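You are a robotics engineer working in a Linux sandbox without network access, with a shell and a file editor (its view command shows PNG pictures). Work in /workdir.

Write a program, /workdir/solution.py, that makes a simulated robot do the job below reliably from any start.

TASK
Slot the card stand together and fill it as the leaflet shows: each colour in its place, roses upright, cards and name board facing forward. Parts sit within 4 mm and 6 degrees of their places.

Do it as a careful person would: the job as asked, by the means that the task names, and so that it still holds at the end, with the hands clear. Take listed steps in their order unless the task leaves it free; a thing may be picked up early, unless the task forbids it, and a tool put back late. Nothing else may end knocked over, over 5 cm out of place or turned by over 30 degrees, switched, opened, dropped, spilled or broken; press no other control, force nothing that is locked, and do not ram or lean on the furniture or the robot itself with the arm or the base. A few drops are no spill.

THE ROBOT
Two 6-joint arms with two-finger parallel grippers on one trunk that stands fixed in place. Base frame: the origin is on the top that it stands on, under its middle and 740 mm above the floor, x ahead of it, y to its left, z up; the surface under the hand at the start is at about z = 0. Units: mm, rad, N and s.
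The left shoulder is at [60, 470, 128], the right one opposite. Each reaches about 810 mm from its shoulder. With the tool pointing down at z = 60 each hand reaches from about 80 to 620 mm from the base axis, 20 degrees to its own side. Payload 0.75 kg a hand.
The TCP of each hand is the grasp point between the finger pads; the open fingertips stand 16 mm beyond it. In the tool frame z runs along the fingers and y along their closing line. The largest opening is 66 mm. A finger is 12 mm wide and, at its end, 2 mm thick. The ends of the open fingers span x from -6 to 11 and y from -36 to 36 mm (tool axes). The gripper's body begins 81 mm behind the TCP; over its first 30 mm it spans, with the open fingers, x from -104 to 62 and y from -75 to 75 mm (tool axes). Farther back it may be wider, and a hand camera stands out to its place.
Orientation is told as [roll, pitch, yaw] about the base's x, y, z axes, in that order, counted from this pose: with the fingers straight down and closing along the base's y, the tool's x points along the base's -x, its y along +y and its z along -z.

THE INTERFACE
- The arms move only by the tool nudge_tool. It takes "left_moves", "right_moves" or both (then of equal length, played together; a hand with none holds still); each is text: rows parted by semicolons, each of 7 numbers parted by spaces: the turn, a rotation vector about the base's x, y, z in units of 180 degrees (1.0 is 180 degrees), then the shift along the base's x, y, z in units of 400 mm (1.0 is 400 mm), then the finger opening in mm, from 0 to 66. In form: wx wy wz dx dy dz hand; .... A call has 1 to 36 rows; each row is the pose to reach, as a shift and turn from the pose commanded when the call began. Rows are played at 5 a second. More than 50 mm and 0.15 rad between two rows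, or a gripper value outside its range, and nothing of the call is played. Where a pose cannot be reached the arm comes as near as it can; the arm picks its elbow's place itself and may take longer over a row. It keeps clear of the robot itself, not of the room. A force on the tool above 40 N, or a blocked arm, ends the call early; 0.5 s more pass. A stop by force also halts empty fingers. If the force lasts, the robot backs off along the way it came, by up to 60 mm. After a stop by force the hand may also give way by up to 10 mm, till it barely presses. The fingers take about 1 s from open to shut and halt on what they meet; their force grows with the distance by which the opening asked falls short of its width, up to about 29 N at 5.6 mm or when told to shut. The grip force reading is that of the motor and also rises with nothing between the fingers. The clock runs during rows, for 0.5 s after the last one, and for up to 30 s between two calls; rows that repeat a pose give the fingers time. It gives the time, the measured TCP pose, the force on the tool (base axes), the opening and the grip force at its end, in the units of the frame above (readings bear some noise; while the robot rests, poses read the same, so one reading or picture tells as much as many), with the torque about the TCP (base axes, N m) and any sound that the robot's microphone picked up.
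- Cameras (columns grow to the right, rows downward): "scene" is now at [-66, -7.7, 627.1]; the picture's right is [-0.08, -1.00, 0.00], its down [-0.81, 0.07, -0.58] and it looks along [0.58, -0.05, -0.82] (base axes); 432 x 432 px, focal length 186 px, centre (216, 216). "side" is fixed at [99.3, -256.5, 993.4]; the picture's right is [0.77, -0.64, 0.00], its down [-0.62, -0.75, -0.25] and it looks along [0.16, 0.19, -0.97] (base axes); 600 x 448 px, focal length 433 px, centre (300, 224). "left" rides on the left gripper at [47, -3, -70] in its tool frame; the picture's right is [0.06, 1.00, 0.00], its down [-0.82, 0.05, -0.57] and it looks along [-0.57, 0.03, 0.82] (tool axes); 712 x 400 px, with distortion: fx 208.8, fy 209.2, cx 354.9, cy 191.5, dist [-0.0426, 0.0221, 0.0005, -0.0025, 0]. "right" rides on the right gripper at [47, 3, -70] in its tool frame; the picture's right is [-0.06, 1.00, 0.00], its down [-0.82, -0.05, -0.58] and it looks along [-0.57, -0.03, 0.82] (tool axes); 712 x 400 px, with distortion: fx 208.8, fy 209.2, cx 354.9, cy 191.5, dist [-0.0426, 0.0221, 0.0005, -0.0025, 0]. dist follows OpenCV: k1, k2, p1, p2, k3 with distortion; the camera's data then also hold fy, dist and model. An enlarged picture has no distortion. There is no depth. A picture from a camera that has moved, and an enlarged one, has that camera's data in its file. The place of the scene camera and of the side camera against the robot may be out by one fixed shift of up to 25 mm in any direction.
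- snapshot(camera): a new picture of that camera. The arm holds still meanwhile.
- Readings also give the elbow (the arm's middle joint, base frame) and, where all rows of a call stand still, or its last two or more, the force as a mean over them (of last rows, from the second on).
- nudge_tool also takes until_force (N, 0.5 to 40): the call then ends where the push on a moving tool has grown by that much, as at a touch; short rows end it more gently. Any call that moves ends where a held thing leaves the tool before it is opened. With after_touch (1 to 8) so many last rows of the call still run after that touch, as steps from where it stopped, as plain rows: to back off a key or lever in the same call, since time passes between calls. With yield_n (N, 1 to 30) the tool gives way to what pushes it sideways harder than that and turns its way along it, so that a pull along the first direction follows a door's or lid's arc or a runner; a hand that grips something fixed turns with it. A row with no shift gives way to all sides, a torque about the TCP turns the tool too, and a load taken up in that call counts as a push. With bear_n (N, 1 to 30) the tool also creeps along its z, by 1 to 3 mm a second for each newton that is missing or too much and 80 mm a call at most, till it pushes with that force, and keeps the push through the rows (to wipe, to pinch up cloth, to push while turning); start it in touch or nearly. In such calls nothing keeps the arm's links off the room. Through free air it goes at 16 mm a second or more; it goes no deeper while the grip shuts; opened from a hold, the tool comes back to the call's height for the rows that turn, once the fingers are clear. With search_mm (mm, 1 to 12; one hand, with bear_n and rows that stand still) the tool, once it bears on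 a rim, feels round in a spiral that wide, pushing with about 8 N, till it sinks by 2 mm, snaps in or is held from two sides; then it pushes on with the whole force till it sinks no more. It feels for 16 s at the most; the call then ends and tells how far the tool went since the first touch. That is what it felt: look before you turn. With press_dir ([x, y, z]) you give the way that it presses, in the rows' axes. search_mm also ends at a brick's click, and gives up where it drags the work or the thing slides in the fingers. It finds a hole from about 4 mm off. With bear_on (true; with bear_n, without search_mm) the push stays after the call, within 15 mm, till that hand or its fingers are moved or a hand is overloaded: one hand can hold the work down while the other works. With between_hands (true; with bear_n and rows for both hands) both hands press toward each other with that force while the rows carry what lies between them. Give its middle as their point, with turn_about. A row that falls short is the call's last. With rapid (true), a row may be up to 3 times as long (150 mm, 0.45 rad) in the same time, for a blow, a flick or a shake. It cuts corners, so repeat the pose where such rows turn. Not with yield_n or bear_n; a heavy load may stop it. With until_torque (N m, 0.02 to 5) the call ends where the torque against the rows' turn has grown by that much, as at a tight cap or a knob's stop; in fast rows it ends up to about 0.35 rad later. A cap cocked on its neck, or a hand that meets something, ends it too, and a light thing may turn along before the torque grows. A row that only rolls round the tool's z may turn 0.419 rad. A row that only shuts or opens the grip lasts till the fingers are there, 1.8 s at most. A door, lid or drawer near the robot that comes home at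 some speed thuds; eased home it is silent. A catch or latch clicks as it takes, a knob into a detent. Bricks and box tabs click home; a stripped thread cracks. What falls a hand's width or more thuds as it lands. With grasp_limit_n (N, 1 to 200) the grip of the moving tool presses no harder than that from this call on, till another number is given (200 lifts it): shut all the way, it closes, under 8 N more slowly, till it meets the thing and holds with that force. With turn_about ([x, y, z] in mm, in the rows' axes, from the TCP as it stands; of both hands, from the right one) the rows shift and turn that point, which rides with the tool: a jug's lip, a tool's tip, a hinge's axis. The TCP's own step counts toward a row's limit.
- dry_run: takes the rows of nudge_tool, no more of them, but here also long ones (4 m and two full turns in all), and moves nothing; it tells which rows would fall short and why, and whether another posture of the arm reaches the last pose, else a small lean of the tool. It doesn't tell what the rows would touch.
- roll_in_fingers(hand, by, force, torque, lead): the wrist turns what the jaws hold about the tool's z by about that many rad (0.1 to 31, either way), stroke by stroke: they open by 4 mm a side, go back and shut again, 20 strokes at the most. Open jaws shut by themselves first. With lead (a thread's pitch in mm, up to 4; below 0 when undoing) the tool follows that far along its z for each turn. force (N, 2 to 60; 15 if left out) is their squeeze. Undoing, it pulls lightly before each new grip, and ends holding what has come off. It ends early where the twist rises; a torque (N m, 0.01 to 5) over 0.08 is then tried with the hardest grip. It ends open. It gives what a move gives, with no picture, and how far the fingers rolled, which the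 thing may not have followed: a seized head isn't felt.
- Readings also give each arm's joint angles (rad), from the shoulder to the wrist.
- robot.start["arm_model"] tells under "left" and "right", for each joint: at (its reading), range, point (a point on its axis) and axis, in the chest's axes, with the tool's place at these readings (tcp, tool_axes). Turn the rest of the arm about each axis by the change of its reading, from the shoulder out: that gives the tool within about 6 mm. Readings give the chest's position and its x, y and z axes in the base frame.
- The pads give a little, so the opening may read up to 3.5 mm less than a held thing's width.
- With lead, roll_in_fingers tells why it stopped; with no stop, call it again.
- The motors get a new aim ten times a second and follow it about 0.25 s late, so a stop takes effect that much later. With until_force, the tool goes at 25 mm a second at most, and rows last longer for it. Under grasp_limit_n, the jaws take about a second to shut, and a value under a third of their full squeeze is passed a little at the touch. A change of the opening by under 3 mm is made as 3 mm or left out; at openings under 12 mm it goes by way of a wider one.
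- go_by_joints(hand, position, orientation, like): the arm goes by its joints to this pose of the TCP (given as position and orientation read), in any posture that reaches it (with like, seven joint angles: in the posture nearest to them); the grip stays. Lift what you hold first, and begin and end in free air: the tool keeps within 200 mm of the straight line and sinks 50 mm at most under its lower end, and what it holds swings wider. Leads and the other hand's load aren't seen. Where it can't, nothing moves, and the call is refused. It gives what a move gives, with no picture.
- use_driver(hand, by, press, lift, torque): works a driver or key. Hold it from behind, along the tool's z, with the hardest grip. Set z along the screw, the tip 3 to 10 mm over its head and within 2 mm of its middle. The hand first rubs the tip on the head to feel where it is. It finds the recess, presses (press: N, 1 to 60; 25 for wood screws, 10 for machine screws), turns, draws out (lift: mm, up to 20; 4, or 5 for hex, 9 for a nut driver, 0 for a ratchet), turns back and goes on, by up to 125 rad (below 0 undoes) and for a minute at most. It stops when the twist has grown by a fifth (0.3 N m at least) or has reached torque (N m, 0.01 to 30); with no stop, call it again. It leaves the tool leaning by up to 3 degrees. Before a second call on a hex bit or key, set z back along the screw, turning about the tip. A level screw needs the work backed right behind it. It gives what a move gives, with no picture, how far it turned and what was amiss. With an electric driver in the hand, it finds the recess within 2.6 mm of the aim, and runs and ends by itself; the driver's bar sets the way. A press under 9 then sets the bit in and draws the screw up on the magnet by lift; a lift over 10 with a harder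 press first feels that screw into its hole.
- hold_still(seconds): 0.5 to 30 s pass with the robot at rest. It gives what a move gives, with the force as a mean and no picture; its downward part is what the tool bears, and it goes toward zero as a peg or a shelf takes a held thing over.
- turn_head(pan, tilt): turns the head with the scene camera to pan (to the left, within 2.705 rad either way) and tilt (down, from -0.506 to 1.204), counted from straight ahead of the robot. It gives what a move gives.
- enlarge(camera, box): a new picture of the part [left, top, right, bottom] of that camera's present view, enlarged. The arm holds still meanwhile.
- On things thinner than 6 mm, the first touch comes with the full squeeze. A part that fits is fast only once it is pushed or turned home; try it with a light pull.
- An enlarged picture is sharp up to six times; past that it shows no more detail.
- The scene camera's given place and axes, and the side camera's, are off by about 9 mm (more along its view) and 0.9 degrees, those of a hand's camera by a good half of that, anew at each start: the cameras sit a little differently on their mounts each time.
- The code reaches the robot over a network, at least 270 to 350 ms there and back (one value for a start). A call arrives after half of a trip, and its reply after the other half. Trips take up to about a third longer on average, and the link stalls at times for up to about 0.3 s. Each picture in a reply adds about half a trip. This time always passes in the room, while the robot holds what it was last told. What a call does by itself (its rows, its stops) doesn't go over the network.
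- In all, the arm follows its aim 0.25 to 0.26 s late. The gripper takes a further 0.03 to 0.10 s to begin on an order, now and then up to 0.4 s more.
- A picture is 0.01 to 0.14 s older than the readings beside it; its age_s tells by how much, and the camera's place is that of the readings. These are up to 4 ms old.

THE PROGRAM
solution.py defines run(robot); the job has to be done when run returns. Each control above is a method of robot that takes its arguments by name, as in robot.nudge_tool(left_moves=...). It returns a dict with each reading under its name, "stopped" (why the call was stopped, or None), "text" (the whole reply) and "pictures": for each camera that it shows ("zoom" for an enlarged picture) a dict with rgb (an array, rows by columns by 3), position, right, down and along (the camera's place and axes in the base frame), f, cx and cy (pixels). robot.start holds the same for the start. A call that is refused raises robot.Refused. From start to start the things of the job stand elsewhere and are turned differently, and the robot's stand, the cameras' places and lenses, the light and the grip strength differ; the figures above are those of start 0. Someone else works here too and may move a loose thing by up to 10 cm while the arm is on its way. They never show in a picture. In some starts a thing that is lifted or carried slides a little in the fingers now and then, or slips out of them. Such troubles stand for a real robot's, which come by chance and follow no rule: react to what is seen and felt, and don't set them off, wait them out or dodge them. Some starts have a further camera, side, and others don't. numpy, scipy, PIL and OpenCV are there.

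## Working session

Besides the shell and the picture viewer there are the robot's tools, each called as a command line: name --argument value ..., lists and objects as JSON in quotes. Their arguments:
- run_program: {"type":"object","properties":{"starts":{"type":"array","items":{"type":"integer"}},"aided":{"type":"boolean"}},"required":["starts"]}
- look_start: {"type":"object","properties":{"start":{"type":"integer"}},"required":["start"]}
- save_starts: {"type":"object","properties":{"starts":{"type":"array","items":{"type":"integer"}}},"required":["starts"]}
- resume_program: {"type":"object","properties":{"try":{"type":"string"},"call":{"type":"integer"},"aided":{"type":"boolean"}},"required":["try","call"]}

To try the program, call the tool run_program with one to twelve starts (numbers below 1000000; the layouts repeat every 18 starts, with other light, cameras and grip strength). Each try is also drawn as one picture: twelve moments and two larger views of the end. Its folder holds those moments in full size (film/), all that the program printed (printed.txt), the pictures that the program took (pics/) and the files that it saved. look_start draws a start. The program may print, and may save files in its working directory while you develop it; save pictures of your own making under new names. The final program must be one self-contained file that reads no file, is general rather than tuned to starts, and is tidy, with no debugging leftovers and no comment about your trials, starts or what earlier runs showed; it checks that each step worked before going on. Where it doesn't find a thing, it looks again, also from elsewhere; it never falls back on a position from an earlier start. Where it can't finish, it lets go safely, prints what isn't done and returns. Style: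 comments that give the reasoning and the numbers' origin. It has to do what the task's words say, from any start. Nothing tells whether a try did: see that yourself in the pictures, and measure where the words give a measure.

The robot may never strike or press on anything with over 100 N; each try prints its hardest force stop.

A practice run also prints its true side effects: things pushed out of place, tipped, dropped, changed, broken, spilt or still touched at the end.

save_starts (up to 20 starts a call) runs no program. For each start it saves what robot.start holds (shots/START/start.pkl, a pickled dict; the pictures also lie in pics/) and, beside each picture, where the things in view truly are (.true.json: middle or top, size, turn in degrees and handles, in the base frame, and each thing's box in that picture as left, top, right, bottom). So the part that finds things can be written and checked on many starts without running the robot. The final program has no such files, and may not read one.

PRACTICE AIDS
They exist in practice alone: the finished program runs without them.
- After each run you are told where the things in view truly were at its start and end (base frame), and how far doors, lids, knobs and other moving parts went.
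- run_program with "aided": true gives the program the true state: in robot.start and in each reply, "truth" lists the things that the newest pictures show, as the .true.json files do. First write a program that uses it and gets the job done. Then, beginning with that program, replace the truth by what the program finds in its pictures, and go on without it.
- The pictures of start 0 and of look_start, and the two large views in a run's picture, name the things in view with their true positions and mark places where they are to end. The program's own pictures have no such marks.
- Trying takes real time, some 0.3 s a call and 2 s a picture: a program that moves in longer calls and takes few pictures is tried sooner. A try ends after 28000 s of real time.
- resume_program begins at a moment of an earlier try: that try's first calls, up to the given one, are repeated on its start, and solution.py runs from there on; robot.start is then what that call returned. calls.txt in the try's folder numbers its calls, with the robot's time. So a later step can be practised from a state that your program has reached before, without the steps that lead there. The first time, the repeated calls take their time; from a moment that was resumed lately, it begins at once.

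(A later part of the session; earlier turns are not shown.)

View /tmp/v.png

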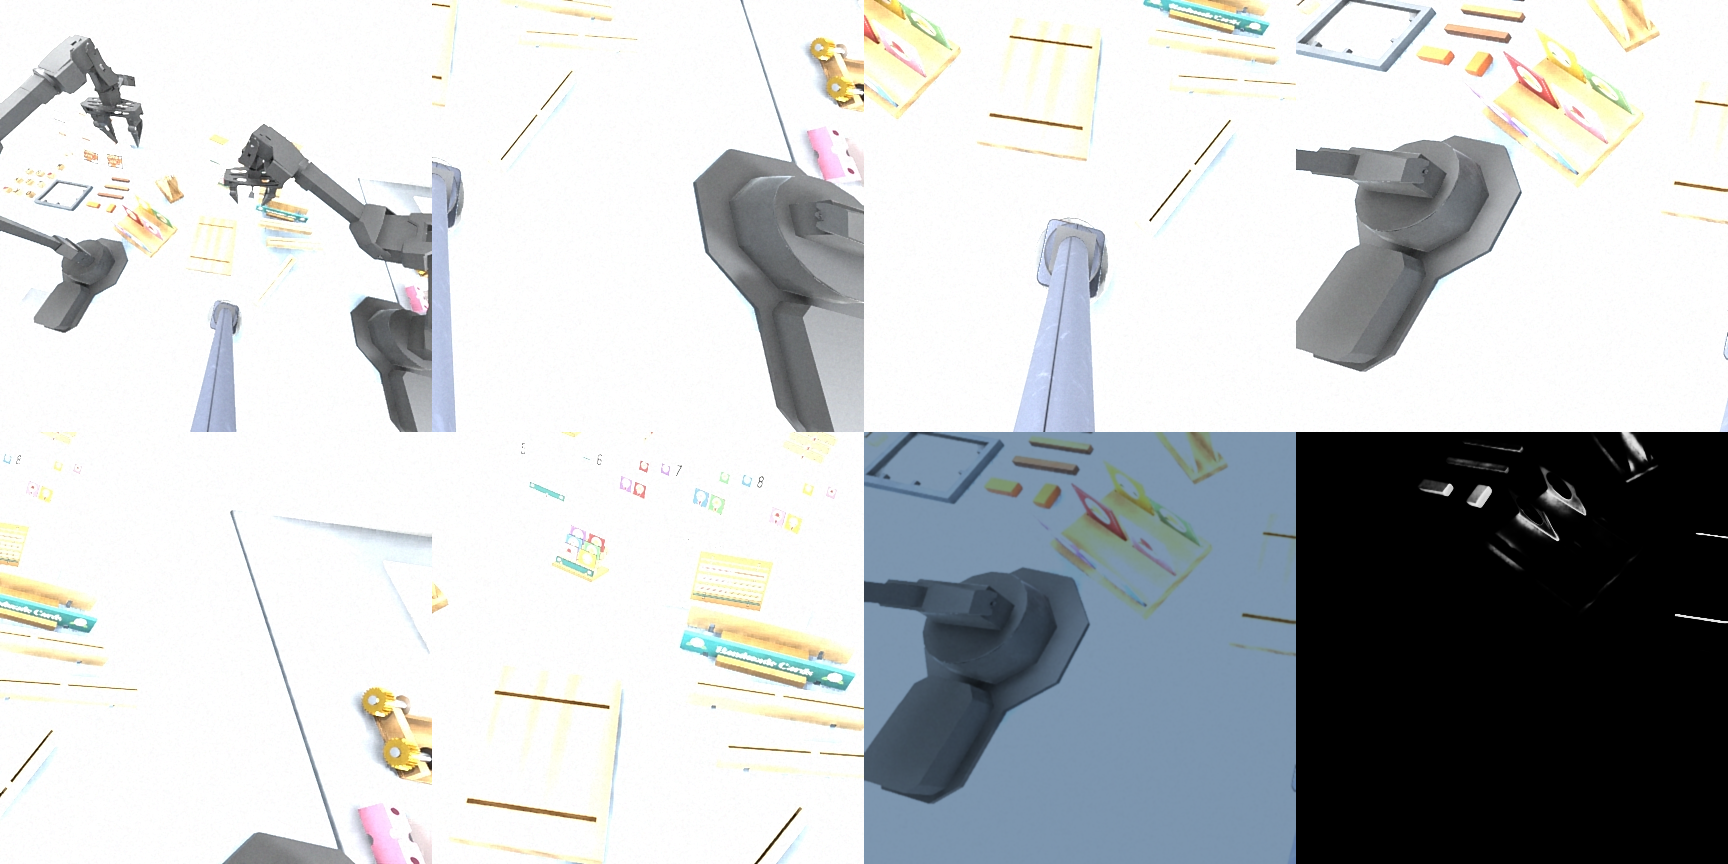

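save_starts --starts '[1000,1001,1002,1003,1004,1005,1006,1007,1008,1009,1010,1011,1012,1013,1014,1015,1016,1017,1018,1019]'

```text
shots/1000: start.pkl, pics/000_scene.true.json, pics/000_right.true.json, pics/000_left.true.json, pics/000_side.true.json
shots/1001: start.pkl, pics/000_scene.true.json, pics/000_right.true.json, pics/000_left.true.json, pics/000_side.true.json
shots/1002: start.pkl, pics/000_scene.true.json, pics/000_right.true.json, pics/000_left.true.json, pics/000_side.true.json
shots/1003: start.pkl, pics/000_scene.true.json, pics/000_right.true.json, pics/000_left.true.json, pics/000_side.true.json
shots/1004: start.pkl, pics/000_scene.true.json, pics/000_right.true.json, pics/000_left.true.json, pics/000_side.true.json
shots/1005: start.pkl, pics/000_scene.true.json, pics/000_right.true.json, pics/000_left.true.json, pics/000_side.true.json
shots/1006: start.pkl, pics/000_scene.true.json, pics/000_right.true.json, pics/000_left.true.json, pics/000_side.true.json
shots/1007: start.pkl, pics/000_scene.true.json, pics/000_right.true.json, pics/000_left.true.json, pics/000_side.true.json
shots/1008: start.pkl, pics/000_scene.true.json, pics/000_right.true.json, pics/000_left.true.json, pics/000_side.true.json
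shots/1009: start.pkl, pics/000_scene.true.json, pics/000_right.true.json, pics/000_left.true.json, pics/000_side.true.json
shots/1010: start.pkl, pics/000_scene.true.json, pics/000_right.true.json, pics/000_left.true.json, pics/000_side.true.json
shots/1011: start.pkl, pics/000_scene.true.json, pics/000_right.true.json, pics/000_left.true.json, pics/000_side.true.json
shots/1012: start.pkl, pics/000_scene.true.json, pics/000_right.true.json, pics/000_left.true.json, pics/000_side.true.json
shots/1013: start.pkl, pics/000_scene.true.json, pics/000_right.true.json, pics/000_left.true.json, pics/000_side.true.json
shots/1014: start.pkl, pics/000_scene.true.json, pics/000_right.true.json, pics/000_left.true.json, pics/000_side.true.json
shots/1015: start.pkl, pics/000_scene.true.json, pics/000_right.true.json, pics/000_left.true.json, pics/000_side.true.json
shots/1016: start.pkl, pics/000_scene.true.json, pics/000_right.true.json, pics/000_left.true.json, pics/000_side.true.json
shots/1017: start.pkl, pics/000_scene.true.json, pics/000_right.true.json, pics/000_left.true.json, pics/000_side.true.json
shots/1018: start.pkl, pics/000_scene.true.json, pics/000_right.true.json, pics/000_left.true.json, pics/000_side.true.json
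shots/1019: start.pkl, pics/000_scene.true.json, pics/000_right.true.json, pics/000_left.true.json, pics/000_side.true.json
```

save_starts --starts '[1020,1021,1022,1023,1024,1025,1026,1027,1028,1029,1030,1031,1032,1033,1034,1035,1036,1037,1038,1039]'

```text
shots/1020: start.pkl, pics/000_scene.true.json, pics/000_right.true.json, pics/000_left.true.json, pics/000_side.true.json
shots/1021: start.pkl, pics/000_scene.true.json, pics/000_right.true.json, pics/000_left.true.json, pics/000_side.true.json
shots/1022: start.pkl, pics/000_scene.true.json, pics/000_right.true.json, pics/000_left.true.json, pics/000_side.true.json
shots/1023: start.pkl, pics/000_scene.true.json, pics/000_right.true.json, pics/000_left.true.json, pics/000_side.true.json
shots/1024: start.pkl, pics/000_scene.true.json, pics/000_right.true.json, pics/000_left.true.json, pics/000_side.true.json
shots/1025: start.pkl, pics/000_scene.true.json, pics/000_right.true.json, pics/000_left.true.json, pics/000_side.true.json
shots/1026: start.pkl, pics/000_scene.true.json, pics/000_right.true.json, pics/000_left.true.json, pics/000_side.true.json
shots/1027: start.pkl, pics/000_scene.true.json, pics/000_right.true.json, pics/000_left.true.json, pics/000_side.true.json
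shots/1028: start.pkl, pics/000_scene.true.json, pics/000_right.true.json, pics/000_left.true.json, pics/000_side.true.json
shots/1029: start.pkl, pics/000_scene.true.json, pics/000_right.true.json, pics/000_left.true.json, pics/000_side.true.json
shots/1030: start.pkl, pics/000_scene.true.json, pics/000_right.true.json, pics/000_left.true.json, pics/000_side.true.json
shots/1031: start.pkl, pics/000_scene.true.json, pics/000_right.true.json, pics/000_left.true.json, pics/000_side.true.json
shots/1032: start.pkl, pics/000_scene.true.json, pics/000_right.true.json, pics/000_left.true.json, pics/000_side.true.json
shots/1033: start.pkl, pics/000_scene.true.json, pics/000_right.true.json, pics/000_left.true.json, pics/000_side.true.json
shots/1034: start.pkl, pics/000_scene.true.json, pics/000_right.true.json, pics/000_left.true.json, pics/000_side.true.json
shots/1035: start.pkl, pics/000_scene.true.json, pics/000_right.true.json, pics/000_left.true.json, pics/000_side.true.json
shots/1036: start.pkl, pics/000_scene.true.json, pics/000_right.true.json, pics/000_left.true.json, pics/000_side.true.json
shots/1037: start.pkl, pics/000_scene.true.json, pics/000_right.true.json, pics/000_left.true.json, pics/000_side.true.json
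shots/1038: start.pkl, pics/000_scene.true.json, pics/000_right.true.json, pics/000_left.true.json, pics/000_side.true.json
shots/1039: start.pkl, pics/000_scene.true.json, pics/000_right.true.json, pics/000_left.true.json, pics/000_side.true.json
```

save_starts --starts '[1040,1041,1042,1043,1044,1045,1046,1047,1048,1049,1050,1051,1052,1053,1054,1055,1056,1057,1058,1059]'

```text
shots/1040: start.pkl, pics/000_scene.true.json, pics/000_right.true.json, pics/000_left.true.json, pics/000_side.true.json
shots/1041: start.pkl, pics/000_scene.true.json, pics/000_right.true.json, pics/000_left.true.json, pics/000_side.true.json
shots/1042: start.pkl, pics/000_scene.true.json, pics/000_right.true.json, pics/000_left.true.json, pics/000_side.true.json
shots/1043: start.pkl, pics/000_scene.true.json, pics/000_right.true.json, pics/000_left.true.json, pics/000_side.true.json
shots/1044: start.pkl, pics/000_scene.true.json, pics/000_right.true.json, pics/000_left.true.json, pics/000_side.true.json
shots/1045: start.pkl, pics/000_scene.true.json, pics/000_right.true.json, pics/000_left.true.json, pics/000_side.true.json
shots/1046: start.pkl, pics/000_scene.true.json, pics/000_right.true.json, pics/000_left.true.json, pics/000_side.true.json
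shots/1047: start.pkl, pics/000_scene.true.json, pics/000_right.true.json, pics/000_left.true.json, pics/000_side.true.json
shots/1048: start.pkl, pics/000_scene.true.json, pics/000_right.true.json, pics/000_left.true.json, pics/000_side.true.json
shots/1049: start.pkl, pics/000_scene.true.json, pics/000_right.true.json, pics/000_left.true.json, pics/000_side.true.json
shots/1050: start.pkl, pics/000_scene.true.json, pics/000_right.true.json, pics/000_left.true.json, pics/000_side.true.json
shots/1051: start.pkl, pics/000_scene.true.json, pics/000_right.true.json, pics/000_left.true.json, pics/000_side.true.json
shots/1052: start.pkl, pics/000_scene.true.json, pics/000_right.true.json, pics/000_left.true.json, pics/000_side.true.json
shots/1053: start.pkl, pics/000_scene.true.json, pics/000_right.true.json, pics/000_left.true.json, pics/000_side.true.json
shots/1054: start.pkl, pics/000_scene.true.json, pics/000_right.true.json, pics/000_left.true.json, pics/000_side.true.json
shots/1055: start.pkl, pics/000_scene.true.json, pics/000_right.true.json, pics/000_left.true.json, pics/000_side.true.json
shots/1056: start.pkl, pics/000_scene.true.json, pics/000_right.true.json, pics/000_left.true.json, pics/000_side.true.json
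shots/1057: start.pkl, pics/000_scene.true.json, pics/000_right.true.json, pics/000_left.true.json, pics/000_side.true.json
shots/1058: start.pkl, pics/000_scene.true.json, pics/000_right.true.json, pics/000_left.true.json, pics/000_side.true.json
shots/1059: start.pkl, pics/000_scene.true.json, pics/000_right.true.json, pics/000_left.true.json, pics/000_side.true.json
```

```bash
cd /workdir; cat > /tmp/expo.py <<'E'
import glob,cv2,numpy as np,os
rows={}
for f in glob.glob('shots/*/pics/000_scene.png')+glob.glob('runs/*/pics/000_scene.png'):
    d=f.split('/')[1];k=int(d.split('start')[-1])
    if k in rows: continue
    r=[]
    for c in ('scene','left','right'):
        im=cv2.imread(f.replace('scene',c))
        if im is None: r.append((0,0,0,0));continue
        px=im.reshape(-1,3).astype(float);px=px[px[:,0]>.6*np.percentile(px[:,0],80)]
        b=px[:,0]/(px[:,2]+1);m=np.median(px[b>=np.percentile(b,50)],0)[::-1]
        r.append((*m,(im.max(2)>=250).mean()))
    rows[k]=np.array(r)
print(len(rows))
A=np.array(list(rows.values()));K=np.array(list(rows))
for i,c in enumerate(('scene','left','right')):
    print(c,'blue pct',np.percentile(A[:,i,2],[0,2,10,50,90,98,100]))
    o=np.argsort(-A[:,i,3])[:7]
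    print('  clipped',[(int(K[j]),A[j,i,:3].astype(int).tolist(),round(float(A[j,i,3]),2)) for j in o])
    o=np.argsort(A[:,i,2])[:4]
    print('  dark',[(int(K[j]),A[j,i,:3].astype(int).tolist()) for j in o])
E
python3 /tmp/expo.py
```

```text
127
scene blue pct [100.   109.52 120.6  140.   171.   184.96 255.  ]
  clipped [(86, [255, 255, 255], 0.79), (1026, [146, 160, 171], 0.04), (1018, [157, 159, 165], 0.04), (33, [159, 175, 188], 0.02), (4, [158, 167, 176], 0.01), (56, [149, 163, 176], 0.01), (1016, [132, 159, 184], 0.01)]
  dark [(29, [89, 96, 100]), (1004, [99, 105, 107]), (62, [101, 107, 109]), (1029, [91, 99, 110])]
left blue pct [104.   127.16 141.8  161.   199.4  211.   220.  ]
  clipped [(1046, [149, 163, 175], 0.06), (1020, [156, 180, 200], 0.05), (1007, [189, 195, 202], 0.05), (1018, [171, 189, 206], 0.05), (27, [166, 188, 211], 0.04), (65, [149, 178, 202], 0.04), (1033, [161, 185, 207], 0.03)]
  dark [(1025, [76, 92, 104]), (17, [102, 112, 121]), (1045, [105, 116, 123]), (1002, [85, 107, 131])]
right blue pct [118.   123.56 137.8  161.   190.   198.96 222.  ]
  clipped [(1008, [173, 189, 205], 0.1), (1030, [180, 204, 222], 0.1), (1018, [167, 185, 200], 0.09), (1024, [170, 186, 196], 0.09), (1026, [165, 180, 190], 0.08), (56, [160, 179, 194], 0.08), (8, [130, 156, 183], 0.08)]
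  dark [(60, [92, 108, 118]), (1041, [102, 111, 122]), (74, [97, 113, 122]), (1, [112, 118, 125])]
```

```bash
cd /workdir/runs/026_start85; sed -n '362,445p' log.txt | grep -vE 'print|creep|  try' | cut -c1-250 | cut -c1-215
```

```text
===== front ledge r 0.0 0/21/0 79.323449117
 fit 109 pre rank0 ledge 0.99/56 board  1.00/45 name b 0.95/37 ledge 0.98/58
 moved [-0.25  0.17  0.    0.    0.    0.05]
 fit 111 close rank0 ledge 1.00/54 board  0.99/24 name b 0.83/40 ledge 0.96/47
  dip across 2.77 along [1.   0.93] joints [ -3.28  12.06 -13.35   6.43   6.   -13.35] way [ 1  1  1  1 -1  1] sag [ -4.91  34.49   1.49  25.7  -35.52 -40.69]
  dip across 0.59 along [-0.05 -0.17] joints [-0.19 -2.11  2.68  3.23 -2.42 -1.25] way [ 1  1  1  1 -1  1] sag [ -7.86  45.35 -10.52  31.49 -30.12 -52.71]
 fit 113 at rank0 ledge 1.00/53 board  0.96/23 name b 0.90/36 ledge 0.99/43
 grasp miss [-0.45  0.18  0.48  0.12 -0.14 -0.03]
 width 25.6
 fit 114 held rank0 ledge 0.98/26
 in hand [ 0.21 -0.15 -0.94 -0.4   0.19  0.15] 25.6
 watch 8 [1.35 3.02]
 fit 117 above rank0 ledge 0.91/75 base 0.84/35 panel 0.80/115 panel 0.69/116 back r 0.88/25
  misses [ -2.93 -12.91  56.74  -3.2  -10.53  48.42] tilt [-3.    3.38  1.06] in hand [ 0.12  0.19 -0.42 -0.49 -0.23 -0.06] base [202.41  31.73   6.97] F [-1.  -2.4 -0.4] 25.6
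  dip across 6.47 along [2.35 0.05] joints [  1.51  -5.79   8.9   -3.92 -36.24   1.1 ] way [ 1  1  1  1 -1  1] sag [ -0.18  -2.5   38.29   7.42 -60.   -25.83]
 fit 120 near rank0 ledge 0.89/80 base 0.84/31 panel 0.78/102 panel 0.67/92 back r 0.86/24
  misses [-3.59 -8.05 27.74 -3.61 -8.27 25.56] tilt [-1.44  0.89 -0.08] in hand [ 0.05  0.17 -0.27 -0.29 -0.06 -0.07] base [202.41  31.72   6.95] F [-0.1  0.6  1.4] 25.6
  dip across 6.11 along [ 1.87 -0.31] joints [  2.04  -5.     6.56  -4.8  -31.31   1.22] way [ 1  1  1  1 -1  1] sag [ -0.18  -2.5   38.29   7.42 -60.   -25.83]
  start [-2.5  -5.03 19.62 -2.51 -5.31 17.3 ]
  push [-2.48 -4.47 16.19 -2.5  -5.35 13.74]
 fit 123 gate15 rank0 ledge 0.85/75 base 0.88/28 panel 0.79/85 panel 0.76/87 back r 0.65/21
  misses [-2.88 -4.19 14.55 -2.88 -5.12 14.4 ] tilt [-1.16  0.07 -0.38] in hand [ 0.1   0.16 -0.33 -0.61  0.61 -0.06] base [202.69  31.79   6.87] F [ 1.1  1.3 14.7] 25.6
 CAUGHT front ledge 15
 fit 126 near rank0 ledge 0.86/80 base 0.90/29 panel 0.77/100 panel 0.69/92 back r 0.87/23
  misses [-2.45 -9.69 27.12 -2.48 -9.01 24.15] tilt [-2.32  1.21  0.3 ] in hand [ 0.03  0.16 -0.28 -0.84  0.5  -0.08] base [202.35  31.78   6.99] F [ 0.1  1.7 -4.6] 25.6
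  dip across 6.39 along [ 1.86 -0.39] joints [  3.01  -6.44   8.19  -2.32 -34.75   4.57] way [ 1  1  1  1 -1  1] sag [ -0.18  -2.5   38.29   7.42 -60.   -25.83]
  start [-1.53 -6.62 19.35 -1.55 -5.96 17.08]
  push [-1.61 -6.24 14.34 -1.62 -5.65 12.66]
 fit 129 gate15 rank0 ledge 0.79/75 base 0.65/24 panel 0.73/89 panel 0.66/88 back r 0.72/21
  misses [-0.44 -6.46  9.   -0.44 -6.41  8.67] tilt [-1.34  0.13  0.02] in hand [ 0.03  0.18 -0.3  -0.79  1.15  0.01] base [201.77  31.65   7.05] F [2.  0.8 1.3] 25.6
  push [ 1.09 -6.2   8.09  1.09 -6.4   7.82]
 fit 132 gate7 rank0 ledge 0.78/75 base 0.83/29 panel 0.70/93 panel 0.74/85 back r 0.90/22
  misses [-0.55 -6.25  7.79 -0.55 -6.19  7.56] tilt [-0.79  0.09  0.03] in hand [ 0.07  0.19 -0.37 -0.81  0.88 -0.07] base [202.56  31.95   6.92] F [ 0.8  1.3 15.2] 25.6
 CAUGHT front ledge 7
 fit 135 near rank0 ledge 0.85/80 base 0.88/25 panel 0.76/100 panel 0.65/95 back r 0.69/22
  misses [-2.18 -9.41 26.23 -2.21 -8.8  23.36] tilt [-2.31  1.17  0.27] in hand [-0.01  0.19 -0.33 -0.88  0.79 -0.11] base [202.01  31.82   7.01] F [ 0.5  2.5 -4.7] 25.6
  dip across 6.61 along [ 1.73 -0.82] joints [  4.52  -7.58   8.93  -4.62 -35.45   5.55] way [ 1  1  1  1 -1  1] sag [ -0.18  -2.5   38.29   7.42 -60.   -25.83]
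  start [-2.21 -6.5  19.2  -2.23 -5.88 16.59]
  push [-0.86 -6.24 13.88 -0.88 -6.12 11.71]
 fit 138 gate15 rank0 ledge 0.79/74 base 0.94/24 panel 0.74/93 panel 0.76/85 back r 0.69/21
  misses [-0.74 -6.58  7.88 -0.74 -7.12  7.68] tilt [-1.29  0.08 -0.22] in hand [ 0.08  0.18 -0.41 -0.79  1.59  0.02] base [202.15  31.83   6.99] F [2.4 1.3 1.6] 25.6
  push [ 0.27 -6.13  7.99  0.27 -6.78  7.78]
 fit 141 gate7 rank0 ledge 0.81/75 base 0.84/29 panel 0.72/93 panel 0.74/85 back r 0.93/21
  misses [-0.46 -6.21  7.86 -0.46 -6.53  7.75] tilt [-0.92  0.05 -0.13] in hand [ 0.23  0.2  -0.7  -0.8   1.46 -0.02] base [202.47  31.89   6.88] F [ 1.5  0.1 15.4] 25.6
 CAUGHT front ledge 7
 fit 144 near rank0 ledge 0.85/81 base 0.78/25 panel 0.78/99 panel 0.66/94 back r 0.67/22
  misses [ -2.28 -10.4   26.79  -2.32  -9.63  23.65] tilt [-2.24  1.28  0.34] in hand [ 0.16  0.18 -0.53 -0.8   1.33 -0.06] base [201.86  31.77   6.92] F [ 0.   1.8 -3.5] 25.6
  dip across 6.44 along [ 1.04 -1.5 ] joints [  4.48  -7.98   7.3   -4.93 -31.99   6.13] way [ 1  1  1  1 -1 -1] sag [ -0.18  -2.5   38.29   7.42 -60.   -25.83]
  start [-2.99 -6.15 18.56 -3.02 -5.17 15.98]
  push [-2.38 -4.95 15.9  -2.4  -4.28 13.62]
 fit 147 gate15 rank0 ledge 0.85/75 base 0.83/30 panel 0.72/91 panel 0.74/88 back r 0.85/23
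  misses [-3.48 -4.84 14.87 -3.48 -4.52 14.77] tilt [-0.99  0.04  0.13] in hand [ 0.34  0.22 -0.75 -0.8   2.09  0.05] base [202.46  31.92   6.84] F [ 1.3  2.5 13.9] 25.6
 CAUGHT front ledge 15
```

```bash
cd /workdir/runs; grep -H "^TEXT" */log.txt | grep -v "^00" | sed 's/TEXT [0-9]* //' | cut -c1-220 | awk -F: '{k=$0; sub(/^[^:]*:/,"",k); gsub(/[0-9.]+/,"N",k); c[k]++; if(!(k in e)) e[k]=$0} END{for(k in c) print c[k], e[k]}' | sort -rn | head -30; grep -H "out of reach" */log.txt | grep TEXT | cut -c1-220 | head; sed -n 295,306p 026_start85/log.txt | cut -c1-200; sed -n 329,345p 026_start85/log.txt | grep dip | cut -c1-200
```

```text
9 022_start4/log.txt:heard: thud
2 023_start13/log.txt:right hand out of reach, approached as far as the arm can: row 3 (row 3: the arm is stretched; short by 4.0 mm and 0.0 rad)
1 019_start41/log.txt:left hand out of reach, approached as far as the arm can: row 8 (row 8: the arm is stretched; short by 15.0 mm and 0.07 rad)
019_start41/log.txt:TEXT 557 left hand out of reach, approached as far as the arm can: row 8 (row 8: the arm is stretched; short by 15.0 mm and 0.07 rad)
023_start13/log.txt:TEXT 217 right hand out of reach, approached as far as the arm can: row 3 (row 3: the arm is stretched; short by 4.0 mm and 0.0 rad)
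026_start85/log.txt:TEXT 189 right hand out of reach, approached as far as the arm can: row 2 (row 2: the arm is stretched; short by 4.0 mm and 0.0 rad)
 in hand [-1.23 -0.04 -0.16 -0.36 -1.83 -0.17] 4.7
 watch 12 [0.85 1.04]
   creep [1.09 0.5  0.25 0.11 0.16 0.02] left
   creep [ 0.11  0.04 -0.31  0.1   0.01  0.02] right
 fit 92 above rank0 back r 0.87/45 base 0.73/28 panel 0.72/144 panel 0.86/128
  misses [-1.39  4.98 52.14 -1.43  6.56 55.03] tilt [-0.21 -1.18  0.64] in hand [ 2.16  0.04  0.4   0.33 -1.22  0.17] base [202.43  31.84   6.98] F [-0.6 -2.5  1. ] 4.7
   print name board -0.39 240 0.75
   print name board -0.66 366 0.67
TEXT 189 right hand out of reach, approached as far as the arm can: row 2 (row 2: the arm is stretched; short by 4.0 mm and 0.0 rad)
STOPPED None [212.38  94.09 196.89  -8.33 152.1    4.  ] [ 0.2  1.4 -1.2] 4.7
SETBACK Stopped('a pose was out of reach')
CHECKPOINT 189 2 t 394.5 wall 532
  dip across 3.68 along [-2.35 -2.5 ] joints [-5.58 -5.21  1.79 -0.49  0.82  4.5 ] way [ 1 -1  1  1 -1  1] sag [  8.49  12.97 -15.46  -4.05   5.63 -10.18]
  dip across 1.03 along [-0.74 -0.58] joints [ -2.16   4.33 -10.77   0.7    6.48  -5.02] way [ 1 -1  1  1 -1  1] sag [  3.46   8.29 -13.84  -4.49   6.37  -6.13]
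  dip across 1.18 along [-0.33  0.6 ] joints [ -2.36  12.19 -24.13   6.5   11.21  -5.79] way [ 1 -1  1  1 -1  1] sag [  3.46   8.29 -13.84  -4.49   6.37  -6.13]
  dip across 1.16 along [ 0.08 -0.39] joints [-0.66 -0.21  0.71 -3.38 -0.93  0.8 ] way [ 1 -1  1  1 -1  1] sag [  2.28  14.38 -25.91  -1.24  11.98  -9.02]
  dip across 0.56 along [-0.48 -0.39] joints [-0.79  0.85 -3.23  1.27 -0.12 -2.05] way [ 1 -1  1  1 -1  1] sag [  1.96  14.28 -25.55  -2.93  11.51  -8.62]
```

```bash
cd /workdir; cat dev/p5_plan.py
```

```text
# ----------------------------------------------------------------------------
# Planning: which hand takes a part where, and how the arms get about
# ----------------------------------------------------------------------------

APPROACH = 70.0     # the hand comes and goes along its fingers over this length
HOVER = 4.0         # a part is lined up this much above its first gate
DIP = 22.0          # longer than the shoulder's dead band


@dataclass
class Grasp:
    """A way to hold a part, or a stack of them that differ in the tool's pose."""
    tool: np.ndarray    # in the part's frame
    cost: np.ndarray    # what speaks against it
    width: float        # of the part between the fingers
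    opening: float      # of the fingers as they come
    slant: float = 0.0  # the grasp tips a standing part over sideways by this much

    def __getitem__(self, rows):
        return replace(self, tool=self.tool[rows], cost=self.cost[rows])

    def on(self, part):
        return (part.tipped(self.slant) if self.slant else part.world) @ self.tool


@dataclass(eq=False)
class Kind:
    """How a kind of part is held. To be put in, it is held by its two faces, from above."""
    shape: Shape
    thickness: float
    opening: float          # of the fingers as they come; the part's neighbours leave no more room
    holds: list             # places for the fingertips: (mm along the part, height)
    lower_holds: list       # further places, for a part that has fallen
    pinches: list           # where a part that lies flat can be held by its edges: (axis, width, middle)
    lever: float            # how far (mm) off its centre of gravity a hold counts as poor
    rise: float             # the lift that gets it clear of its slot
    play: np.ndarray        # how loosely it stands in a slot
    tip: float = 7 * DEG    # how far it can lean there
    either_way: bool = False
    along: tuple = (1, 0, 0)
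    balance: float = 0.0    # where the centre of gravity is, along the part

    def usable(self, tools, costs, width):
        """Those of these grasps at which the open hand is clear of the part."""
        opening = min(width + self.opening - self.thickness, WIDEST)
        free = clearance(carried(np.array(tools), hand_pieces(opening)), self.shape.solid)
        return Grasp(np.array(tools), np.array(costs), width, opening)[
            (free.min(1) > 1) & (free[:, -len(PALM.solid):].min(1) > 8)]

    def grasps(self):
        """The usual grasps."""
        tools, costs = [], []
        along, deepest = np.array(self.along, float), min(height for _, height in self.holds)
        for (spot, height), tilt, flip in itertools.product(self.holds, np.arange(-70, 71, 10), (1, -1)):
            upright = np.c_[flip * along, np.cross(-UP, flip * along), -UP]
            tool = pose(spot * along + height * UP, turn(np.cross(UP, along) * tilt * DEG) @ upright)
            tools.append(tool @ pose(-TIP))
            shallow = min(height - deepest, 4) / 8
            costs.append(((spot - self.balance) / self.lever) ** 2 + (tilt / 40) ** 2 + shallow)
        return self.usable(tools, costs, self.thickness)

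    def all_round(self, closing, width, middles, depths):
        """Grasps that close along an axis and come from every side, to so far past some points."""
        tools, costs = [], []
        for middle, angle, flip, depth in itertools.product(middles, np.arange(0, 360, 15), (1, -1), depths):
            approach = turn(closing * angle * DEG) @ np.roll(closing, 1)
            axes = np.c_[np.cross(flip * closing, approach), flip * closing, approach]
            tools.append(pose(middle + depth * approach, axes) @ pose(-TIP))
            costs.append(((middle @ self.along - self.balance) / self.lever) ** 2 + (max(depths) - depth) / 2)
        return self.usable(tools, costs, width)

    def face_grasps(self):
        middles = [spot * np.array(self.along) + height * UP for spot, height in self.holds + self.lower_holds]
        return self.all_round(abs(np.cross(UP, self.along)), self.thickness, middles, [0])

    def edge_grasps(self):
        """The fingertips reach down a 6 mm edge as far as the table lets them."""
        return [self.all_round(np.eye(3)[axis], width, [np.array(middle)], (2.6, 1.3, 0))
                for axis, width, middle in self.pinches]

    def is_usual(self, tool):
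        return abs(tool[:3, 1] @ np.cross(UP, self.along)) > 0.95 and tool[2, 2] < -0.25 and (
            apply(tool, TIP)[2] > min(height for _, height in self.holds) - 8)

    @property
    def feet(self):
        """Two points of the lower edge that tell how well the part is lined up."""
        return np.outer((-1, 1), self.along) * min(self.shape.high @ self.along, PANEL_X)


def crosspiece(shape, opening, hold, lever, play, **rest):
    """The kind of a long part, which is held at one height."""
    _, thickness, height = shape.high - shape.low
    spots = (-70, -45, -20, 0, 20, 45, 70)
    return Kind(shape, thickness, opening, [(spot, hold) for spot in spots], [(spot, 14) for spot in spots[1:-1]],
                [(2, height, (spot, 0, height / 2)) for spot in spots[1:-1]], lever, 60, play, **rest)


LONG_PLAY = spread((1.5, 0.4, 0), (1, 0, 0.3))
RAIL_KIND = crosspiece(RAIL, 22, 26, 35, LONG_PLAY, either_way=True)
BOARD_KIND = crosspiece(BOARD, 22, 24, 35, LONG_PLAY)
LEDGE_KIND = crosspiece(LEDGE, 44, 21, 28, LONG_PLAY / 2, tip=0, either_way=True)
PANEL_KIND = Kind(PANEL, 6, 26, [(20, 62), (-5, 40), (52, 85), (-35, 22)], [(-15, 13), (20, 13), (55, 15), (57, 50)],
                  [(2, 54, (0, -4, 27)), (2, 24, (0, -36, 12)), (1, 27.6, (0, 56.2, 97))],
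                  35, 45, spread((0.4, 1, 0), (0, 1.5, 0.3)), along=(0, 1, 0), balance=20)
CARD_KIND = Kind(CARD, 3, 24, list(itertools.product((-34, -17, 0, 17, 34), (77, 81))),
                 [(-34, 45), (34, 45), (-34, 11), (0, 11), (34, 11)], [],
                 60, 45, spread((1, 0.5, 0), (3, 0, 0.3)), tip=4 * DEG)


class Part(Frame):
    def __init__(self, name, parent, local, kind, colour):
        super().__init__(name, parent, local, kind.shape, colour)
        self.kind = kind
        self.home = parent, local       # where it stood last

    def tipped(self, lean):
        """Its pose if it leant sideways by so much where it stands."""
        placed = self.world
        return flat(*placed[:2, 3], yaw_of(placed), placed[2, 3]) @ pose(rotation=lean * np.array(self.kind.along))


@dataclass(eq=False)
class Seat:
    """A place in the stand."""
    name: str
    parts: list         # any of these may go there
    supports: list      # what it rests on
    local: np.ndarray   # where it is in the frame of the base
    gates: tuple        # heights above it at which the part catches unless it is lined up
    early: float = 1.0  # the fingers let go this much above it
    entry: tuple = (0, 0, DIP)      # it comes from here to where it is lined up
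    lean: float = 0.0   # it comes in leaning forward by this much
    bias: float = 0.0   # with its foot this much too far back
    part: Part = None   # what has been put there

    def raised(self, target, height, back=0.0):
        """The pose so high above a target, and so far back along the way in."""
        return shifted(target, UP * height + flat(0, 0, yaw_of(target))[:3, :3] @ unit(np.array(self.entry)) * back)

    @property
    def hover(self):
        return self.gates[0] + HOVER

    def arrival(self, target):
        return self.raised(target, self.hover, np.linalg.norm(self.entry))


@dataclass
class Plan:
    cost: float
    part: Part
    arm: Arm
    grasp: Grasp
    turned: bool                    # whether the part goes into its seat back to front
    regrasp: Grasp = None           # the other hand's grasp, where the first cannot reach the seat
    meeting: np.ndarray = None      # the part's pose as it changes hands
    final: bool = True              # if not, it has to change hands again


class Blocked(Exception):
    """No free way was found."""


HAND_GAP = 14.0     # between the two hands as a part changes hands
SLANT = 6 * DEG     # the blocks' slots let a part tip by 8 degrees; this gains 30 mm of reach
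MARGIN = 12.0       # on the way, a hand runs up to about 6 mm off its path
# How much more room each piece of Arm.bulk is given, the less well its size is known.
PADDING = np.array([12, 0, 1, 1, 0, 1, 1, 4, 4, 4, 4])
# The scene camera's pole and head; each arm's foot plate, its turret and the box behind it.
TRUNK = [taper((-50, 50, -50, 50), (-95, -25, -30, 30), 0, 540), box(-150, 40, -100, 100, 540, 720),
         *(piece + SHOULDER * [1, side, 0] for side in (1, -1) for piece in
           (box(-95, 95, -95, 95, 0, 25), taper((-65, 65, -65, 65), (-50, 50, -50, 50), 25, 165),
            box(-195, 0, -60, 60, -150, 90)))]
MID_AIR = np.array(list(itertools.product((140, 210, 280, 350, 420), (-110, 0, 110), (110, 170, 230, 290))))
CLUTTER = 25.0      # other jobs' small things lie about, up to this height


def release_width(width):
    """Under 12 mm the fingers would open by way of a wider opening anyway."""
    return max(width + 6, 12)


def parked(arm):
    """A posture that leaves the table free, for the other arm and for the scene camera."""
    return joint_angles(arm.shoulder, pose((300, 500 * arm.side, 330), DOWN))


def facing_camera(arm, target, heading, elevation, distance):
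    """The tool pose at which the hand's camera sees a point just beyond the fingertips.
    Elevation counts from straight down; the wrist hardly rolls."""
    axes = Rotation.from_euler("yz", [10 * DEG - elevation, heading]).as_matrix() @ DOWN
    sight = axes @ [-np.sin(10 * DEG), 0, np.cos(10 * DEG)]
    return pose(target - distance * sight - axes @ arm.lens[:3, 3], axes)


class Planner:
    def __init__(self, cell, things):
        self.cell, self.things = cell, things
        self.neighbours = []    # room that is left to other jobs' leaflets
        self.edge = -900.0      # where the table ends behind the robot, once that is known
        self.random = np.random.default_rng(0)

    def mark_neighbours(self):
        """Other leaflets stand in line with this job's, 200 mm or more to the side of its things."""
        corners = np.concatenate([thing.corners for thing in self.things])
        far = corners[corners[:, 0] > 350, 1]
        self.neighbours = [box(440, 900, far.max() + 150, 900, 0, 270), box(440, 900, -900, far.min() - 150, 0, 270)]

    def obstacles(self, without=None, level=0.0):
        """The table, taken to be so high, and then all that stands on it."""
        held = [arm.held for arm in self.cell.arms]
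        things = [apply(thing.world, thing.shape.solid) for thing in self.things
                  if thing is not without and thing not in held]
        return np.concatenate([np.array([box(self.edge, 900, -900, 900, -99, level), *TRUNK, *self.neighbours]), *things])

    def surroundings(self, arm):
        """All that an arm has to pass on its way."""
        other = self.cell.other(arm)
        bulk = other.bulk(other.wanted[None], max(other.width, other.opening), other.load)[0]
        return np.concatenate([self.obstacles(level=CLUTTER), bulk])

    @staticmethod
    def room(arm, postures, width, fixed, load=None, most=25.0):
        free = clearance(arm.bulk(postures, width, load), fixed, most + PADDING.max())
        free[:, :len(PADDING)] -= PADDING
        return free.min(1)

    def strain(self, arm, stops, fixed):
        """What speaks against each of a list of courses, inf where it is impossible.
        A course has one pose from each stop: (tool poses, opening of the fingers)."""
        postures = [arm.posture(tools) for tools, _ in stops]
        spare = np.min([slack(angles) for angles in postures], axis=0)
        room = np.where(spare > 0, 9.0, 0)
        for angles, (_, width) in zip(postures, stops):
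            left = room > 1
            room[left] = np.minimum(room[left], self.room(arm, angles[left], width, fixed))
        return np.where(room > 1, ((9 - room) / 6) ** 2 + (np.maximum(0.25 - spare, 0) / 0.2) ** 2, np.inf)

    def taking(self, arm, part, grasps):
        """The strain for each grasp. The fingertips may just touch what a fallen part lies on."""
        tools = grasps.on(part)
        stops = [(backed(tools, far), grasps.opening) for far in (1.5 * part.fallen, APPROACH / 2, APPROACH)]
        stops.append((shifted(tools, UP * part.kind.rise), grasps.width))
        return self.strain(arm, stops, self.obstacles(part)) + grasps.cost + 4 * (grasps.slant != 0)

    def placing(self, arm, part, grasps, seat, target):
        """The strain for each grasp: one row, and a second where the part may go in back to front."""
        rows = []
        for facing in (np.eye(4), HALF_TURN)[:1 + part.kind.either_way]:
            tools = seat.raised(target, seat.early) @ facing @ grasps.tool
            stops = [(tools, grasps.width), (seat.arrival(target) @ facing @ grasps.tool, grasps.width)]
            stops += [(backed(tools, far), release_width(grasps.width)) for far in (20, APPROACH)]
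            rows.append(self.strain(arm, stops, self.obstacles(part)))
        return np.array(rows)

    def choose(self, seat, target, parts):
        """The best way to bring one of the parts to a seat: with one hand if that is possible."""
        kind, holder = parts[0].kind, self.cell.holder
        places = {arm: self.placing(arm, parts[0], kind.grasps, seat, target) for arm in self.cell.arms}
        if holder:
            grasps = Grasp(inv(holder.held.local)[None], np.zeros(1), holder.width, release_width(holder.width))
            place = self.placing(holder, holder.held, grasps, seat, target)
            options = [(holder, holder.held, grasps, grasps.cost, place + (0 if kind.is_usual(grasps.tool[0]) else np.inf))]
        else:
            options = [(arm, part, grasps, self.taking(arm, part, grasps), places[arm])
                       for arm in self.cell.arms for part in parts
                       for grasps in (replace(kind.grasps, slant=slant) for slant in (0, SLANT, -SLANT))]
        plans = []
        for arm, part, grasps, take, place in options:
            facing, index = np.unravel_index((take + place).argmin(), place.shape)
            plans.append(Plan((take + place).min(), part, arm, grasps[index], facing == 1))
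        best = min(plans, key=lambda plan: plan.cost)
        for arm, part, grasps, take, _ in options:
            if best.cost > 6:
                best = self.hand_over(arm, part, replace(grasps, cost=take), kind.grasps,
                                      places[self.cell.other(arm)], best.cost) or best
        if holder and np.isinf(best.cost):
            # A hold from below or from the side leaves the top edge free for the next hand.
            aside = kind.face_grasps[[not kind.is_usual(tool) for tool in kind.face_grasps.tool]]
            best = self.hand_over(holder, holder.held, grasps, aside, 1 - aside.tool[None, :, 2, 2], np.inf) or best
            best.final = False
        if np.isinf(best.cost):
            raise Blocked("no grasp reaches both the part and its place")
        return best

    def hand_over(self, arm, part, firsts, seconds, place, most):
        """The best plan, if any costs less than so much, with a pair of grasps that leave room for both hands."""
        then = seconds.cost + place.min(0) + 3
        pairs = []
        for first in range(len(firsts.cost)):
            rows = np.flatnonzero(firsts.cost[first] + then < most)
            if len(rows):
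                free = clearance(carried(seconds.tool[rows], hand_pieces(seconds.opening)),
                                 apply(firsts.tool[first], hand_pieces(firsts.opening)), HAND_GAP + 1).min(1)
                pairs += [(firsts.cost[first] + then[row], first, row) for row in rows[free > HAND_GAP]]
        for cost, first, second in sorted(pairs)[:25]:
            meeting = self.meeting(arm, part, firsts[first], seconds[second])
            if meeting is not None:
                return Plan(cost, part, arm, firsts[first], place[:, second].argmin() == 1, seconds[second], meeting)
        return None

    def meeting(self, giver, part, give, take):
        """A pose in mid-air, as low and as upright as may be, at which both hands can hold the part."""
        taker, kind = self.cell.other(giver), part.kind
        turns = np.array([turn(UP * yaw * DEG) @ turn(np.cross(UP, kind.along) * roll * DEG)
                          for yaw in np.arange(0, 360, 30) for roll in (-20, 0, 20)])
        poses = all_poses(kind.shape.middle, np.r_[turns, ANY_TURNS] if giver.held else turns, MID_AIR)
        costs = poses[:, :3, :3][:, 2] @ kind.shape.middle / 150 + poses[:, 2, 3] / 150
        costs += np.minimum(8 * (1 - poses[:, 2, 2]), 1.5)
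        fixed = self.obstacles(part, CLUTTER)
        courses = [(arm, arm.posture(backed(poses @ grasp.tool, far)), grasp.opening)
                   for arm, grasp in ((giver, give), (taker, take)) for far in (0, APPROACH)]
        spare = np.min([slack(postures) for _, postures, _ in courses], axis=0)
        costs += np.where(spare > 0.05, (np.maximum(0.35 - spare, 0) / 0.2) ** 2, np.inf)
        rows = np.argsort(costs)[:min(np.isfinite(costs).sum(), 120)]
        rows = rows[clearance(carried(poses[rows], kind.shape.solid), fixed).min(1) > 25]
        for arm, postures, opening in courses:
            rows = rows[self.room(arm, postures[rows], opening, fixed) > 20]
        for row in rows:
            bulk = giver.bulk(courses[0][1][row][None], give.opening)[0]
            if self.room(taker, courses[2][1][row][None], take.opening, bulk)[0] > HAND_GAP - 5:
                return poses[row]
        return None

    def rescue(self, part):
        """The arm and the grasp, if any, that best pick up a fallen part; a usual grasp saves a change of hands."""
        kind = part.kind
        ways = [(self.taking(arm, part, grasps) + extra, arm, grasps) for arm in self.cell.arms for extra, grasps in
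                [(0, kind.grasps), (1.5, kind.face_grasps), *((2, grasps) for grasps in kind.edge_grasps)]]
        costs, arm, grasps = min(ways, key=lambda way: way[0].min())
        return (arm, grasps[costs.argmin()]) if np.isfinite(costs.min()) else None

    def presses(self, arm, part):
        """A few tool poses at which the shut fingers touch the top of a fallen part, over its middle."""
        above = apply(inv(part.world), part.middle + 200 * UP)
        top = part.middle + (200 - min(200, *part.shape.cast(above, -part.world[2:3, :3])[0])) * UP
        turns = Rotation.from_euler("zyz", list(itertools.product(range(0, 360, 45), (0, 20, 40), range(0, 360, 45))), degrees=True)
        tools = poses_about(TIP, turns.as_matrix() @ DOWN, top)
        costs = self.strain(arm, [(backed(tools, far), 0) for far in (2, APPROACH)], self.obstacles(part))
        costs += 4 * (1 + tools[:, 2, 2]) + 2 * self.random.random(len(costs))
        return tools[np.argsort(costs)[:min(np.isfinite(costs).sum(), 12)]]

    def dragging(self, part):
        """An arm, and the tool poses by which it draws a fallen part to where the fingers get round it.
        A card is too wide to pinch: it goes part way over the table's edge."""
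        fixed, step, lying = self.obstacles(part), 20, part.local
        shifts = np.mgrid[-28:29, -28:29, 0:1].reshape(3, -1).T * float(step)
        shifts = shifts[np.argsort(np.linalg.norm(shifts, axis=1))]
        # The grid's last row puts the part's middle just so far inside the edge.
        last = self.edge + (15 if part.shape is CARD else 110) - part.middle[0]
        shifts = shifts[(shifts[:, 0] > min(last - step, -1)) & (abs(part.middle + shifts)[:, 1] < max(400, abs(part.middle[1]) + 1))]
        shifts[1:, 0] = np.maximum(shifts[1:, 0], last)
        room = clearance(apply(part.world, part.shape.solid) + shifts[:, None, None], fixed[1:], 50.0).min(1)
        # It may go on touching what it touches now.
        shifts, room = shifts[room > min(room[0], 0) - 1.5], room[room > min(room[0], 0) - 1.5]
        ends = np.where(shifts[:, 0] == last, 0, np.inf) if part.shape is CARD else (50 - room) / 15
        apart = np.linalg.norm(shifts[:, None] - shifts, axis=2)
        legs = csr_array((apart < 1.5 * step) * apart * (1 + 2 * (room < 12)) / 150)
        ways = []
        for arm in self.cell.arms:
            for tool in self.presses(arm, part):
                course = poses_about(np.zeros(3), np.tile(tool[:3, :3], (len(shifts), 1, 1)), tool[:3, 3] + shifts)
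                cells = np.flatnonzero(np.isfinite(self.strain(arm, [(backed(course, 2), 0)], fixed)))
                totals, before = dijkstra(legs[cells][:, cells], indices=0, return_predecessors=True)
                totals += ends[cells] + 4 * (1 + tool[2, 2])
                ways += [(totals[end], cells[end], end, before, arm, course[cells]) for end in np.flatnonzero(np.isfinite(totals))[1:]]
        tried = []
        for _, cell, end, before, arm, course in sorted(ways, key=lambda way: way[0]):
            if len(tried) < 60 and (apart[cell, tried] > (1 if part.shape is CARD else 1.5 * step)).all():
                tried.append(cell)
                part.local = shifted(lying, shifts[cell])
                possible, part.local = self.rescue(part), lying
                if possible:
                    return arm, course[path_back(before, end)[::-1]]
        raise Blocked(f"the fingers cannot get at the {part.name}")

    def display(self, arm):
        """A posture that turns the front of the held part to the scene camera."""
        part = arm.held
        poses = all_poses(part.shape.middle, ANY_TURNS, MID_AIR)
        tools = poses @ inv(part.local)
        postures = arm.posture(tools)
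        sight = unit(self.cell.scene.world[:3, 3] - poses[:, :3, 3])
        facing = (poses[:, :3, :3] @ np.cross(part.kind.along, UP) * sight).sum(1)
        # The hand is to stay behind the part.
        costs = np.linalg.norm((postures - arm.wanted) * LEVERS, axis=1) / 1500 - facing - (tools[:, :3, 2] * sight).sum(1) / 3
        rows = np.flatnonzero((slack(postures) > 0.2) & (facing > 0.7))
        rows = rows[np.argsort(costs[rows])[:150]]
        rows = rows[self.room(arm, postures[rows], arm.width, self.surroundings(arm), arm.load) > 20]
        if not len(rows):
            raise Blocked(f"no room to look at the {part.name}")
        return postures[rows[0]]

    def free_spot(self, arm):
        """A tool pose that puts the held part down on the table, squarely and close to this job's things."""
        part = arm.held
        turns = Rotation.create_group("O").as_matrix()
        square = turns[(turns @ part.local[2, :3])[:, 2].argmin()]
        turns = np.array([turn(UP * yaw * DEG) @ square for yaw in range(0, 360, 30)])
        height = abs(square[2]) @ (part.shape.high - part.shape.low) / 2 + 2
        poses = all_poses(part.shape.middle, turns, np.mgrid[80:500:30, -300:301:30, height:height + 1].reshape(3, -1).T)
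        tools, fixed = poses @ inv(part.local), self.obstacles()
        poses = poses[slack(arm.posture(tools)) > 0.2]
        room = clearance(carried(poses, part.shape.corners[None]), fixed[1:], 70.0)[:, 0]
        tools = poses[np.argsort(-room)[:200]] @ inv(part.local)
        costs = self.strain(arm, [(backed(tools, far), release_width(arm.width)) for far in (2, APPROACH)], fixed)
        if np.isinf(costs).all():
            raise Blocked(f"no room to put the {part.name} down")
        return tools[(costs + np.arange(len(costs)) / 100).argmin()]

    def viewpoints(self, arm, centre, distances, room, keep_out=()):
        """The postures, with so much room round them, from which the hand's camera sees a point."""
        tools = np.array([facing_camera(arm, centre, heading * DEG, elevation * DEG, distance) for distance in distances
                          for elevation in (15, 35, 55, 70) for heading in range(0, 360, 20)])
        postures = arm.posture(tools)
        postures = postures[slack(postures) > 0.1]
        fixed = np.concatenate([self.surroundings(arm), np.reshape(keep_out, (-1, 8, 3))])
        return postures[self.room(arm, postures, WIDEST, fixed, most=room + 1.0) > room]

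    def route(self, arm, goal):
        """Postures to go straight between (in joint angles) so as to get to a goal."""
        fixed, load = self.surroundings(arm), arm.load
        width = arm.width if arm.held else max(arm.width, arm.opening)
        ends = np.array([arm.wanted, goal])
        end_room = self.room(arm, ends, width, fixed, load)
        if end_room[1] < 1:
            raise Blocked("the goal is taken")

        def free(postures):
            # Close to the ends there need be no more room than there is at them.
            far = np.linalg.norm((postures[:, None] - ends) * LEVERS, axis=2)
            need = np.clip((end_room - 3 + 0.03 * far).min(1), 0.5, MARGIN)
            return self.room(arm, postures, width, fixed, load) >= need

        def passable(a, b):
            return free(np.linspace(a, b, int(np.linalg.norm((b - a) * LEVERS) / 12) + 6)).all()

        # Stops on the way: above and behind either end, and more and more mixtures of these.
        seeds = [parked(arm)]
        for angles, tool in zip(ends, arm.chain(ends)[-1]):
            inward = unit((arm.shoulder - tool)[:3, 3] * [1, 1, 0])
            tools = [shifted(tool, UP * rise + inward * pull) for rise in (35, 80, 150) for pull in (0, 60, 140)]
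            seeds += list(arm.posture(np.array(tools + [backed(tool, 50), backed(tool, 120)])))
            seeds += [angles + lift * np.array([0, -1, bend, 0, 0, 0]) for lift in (0.12, 0.3, 0.6) for bend in (0, 0.7)]
        seeds = np.array(seeds)
        for count in (30, 100, 300):
            mixes = self.random.random((count, 6))
            stops = np.r_[seeds, mixes * self.random.choice(seeds, count) + (1 - mixes) * self.random.choice(seeds, count)]
            # With the elbow nearly straight, the arm cannot follow fast rows.
            stops = stops[(slack(stops) > 0) & (stops[:, 2] > min(0.6, *ends[:, 2]) - 0.01)]
            path = shortest_path(np.r_[ends, stops[free(stops)]], passable)
            if path is not None:
                return path
        raise Blocked("no free way")


def path_back(before, node):
    return [node] + (path_back(before, before[node]) if before[node] >= 0 else [])


def shortest_path(postures, passable, tries=250):
    """From the first posture to the second by way of others; only the legs that are wanted are checked."""
    lengths = np.linalg.norm((postures[:, None] - postures) * LEVERS, axis=2)
    # Among many postures, short legs are the likelier to be free.
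    lengths = 50 + (lengths if len(postures) < 70 else lengths + lengths ** 2 / 300)
    check = functools.cache(lambda a, b: passable(postures[a], postures[b]))
    for _ in range(tries):
        totals, before = dijkstra(lengths, indices=1, return_predecessors=True)
        if np.isinf(totals[0]):
            break
        path = path_back(before, 0)
        closed = next((leg for leg in zip(path, path[1:]) if not check(*sorted(leg))), None)
        if closed is None:
            return postures[path]
        lengths[closed] = lengths[closed[::-1]] = np.inf
    return None
```

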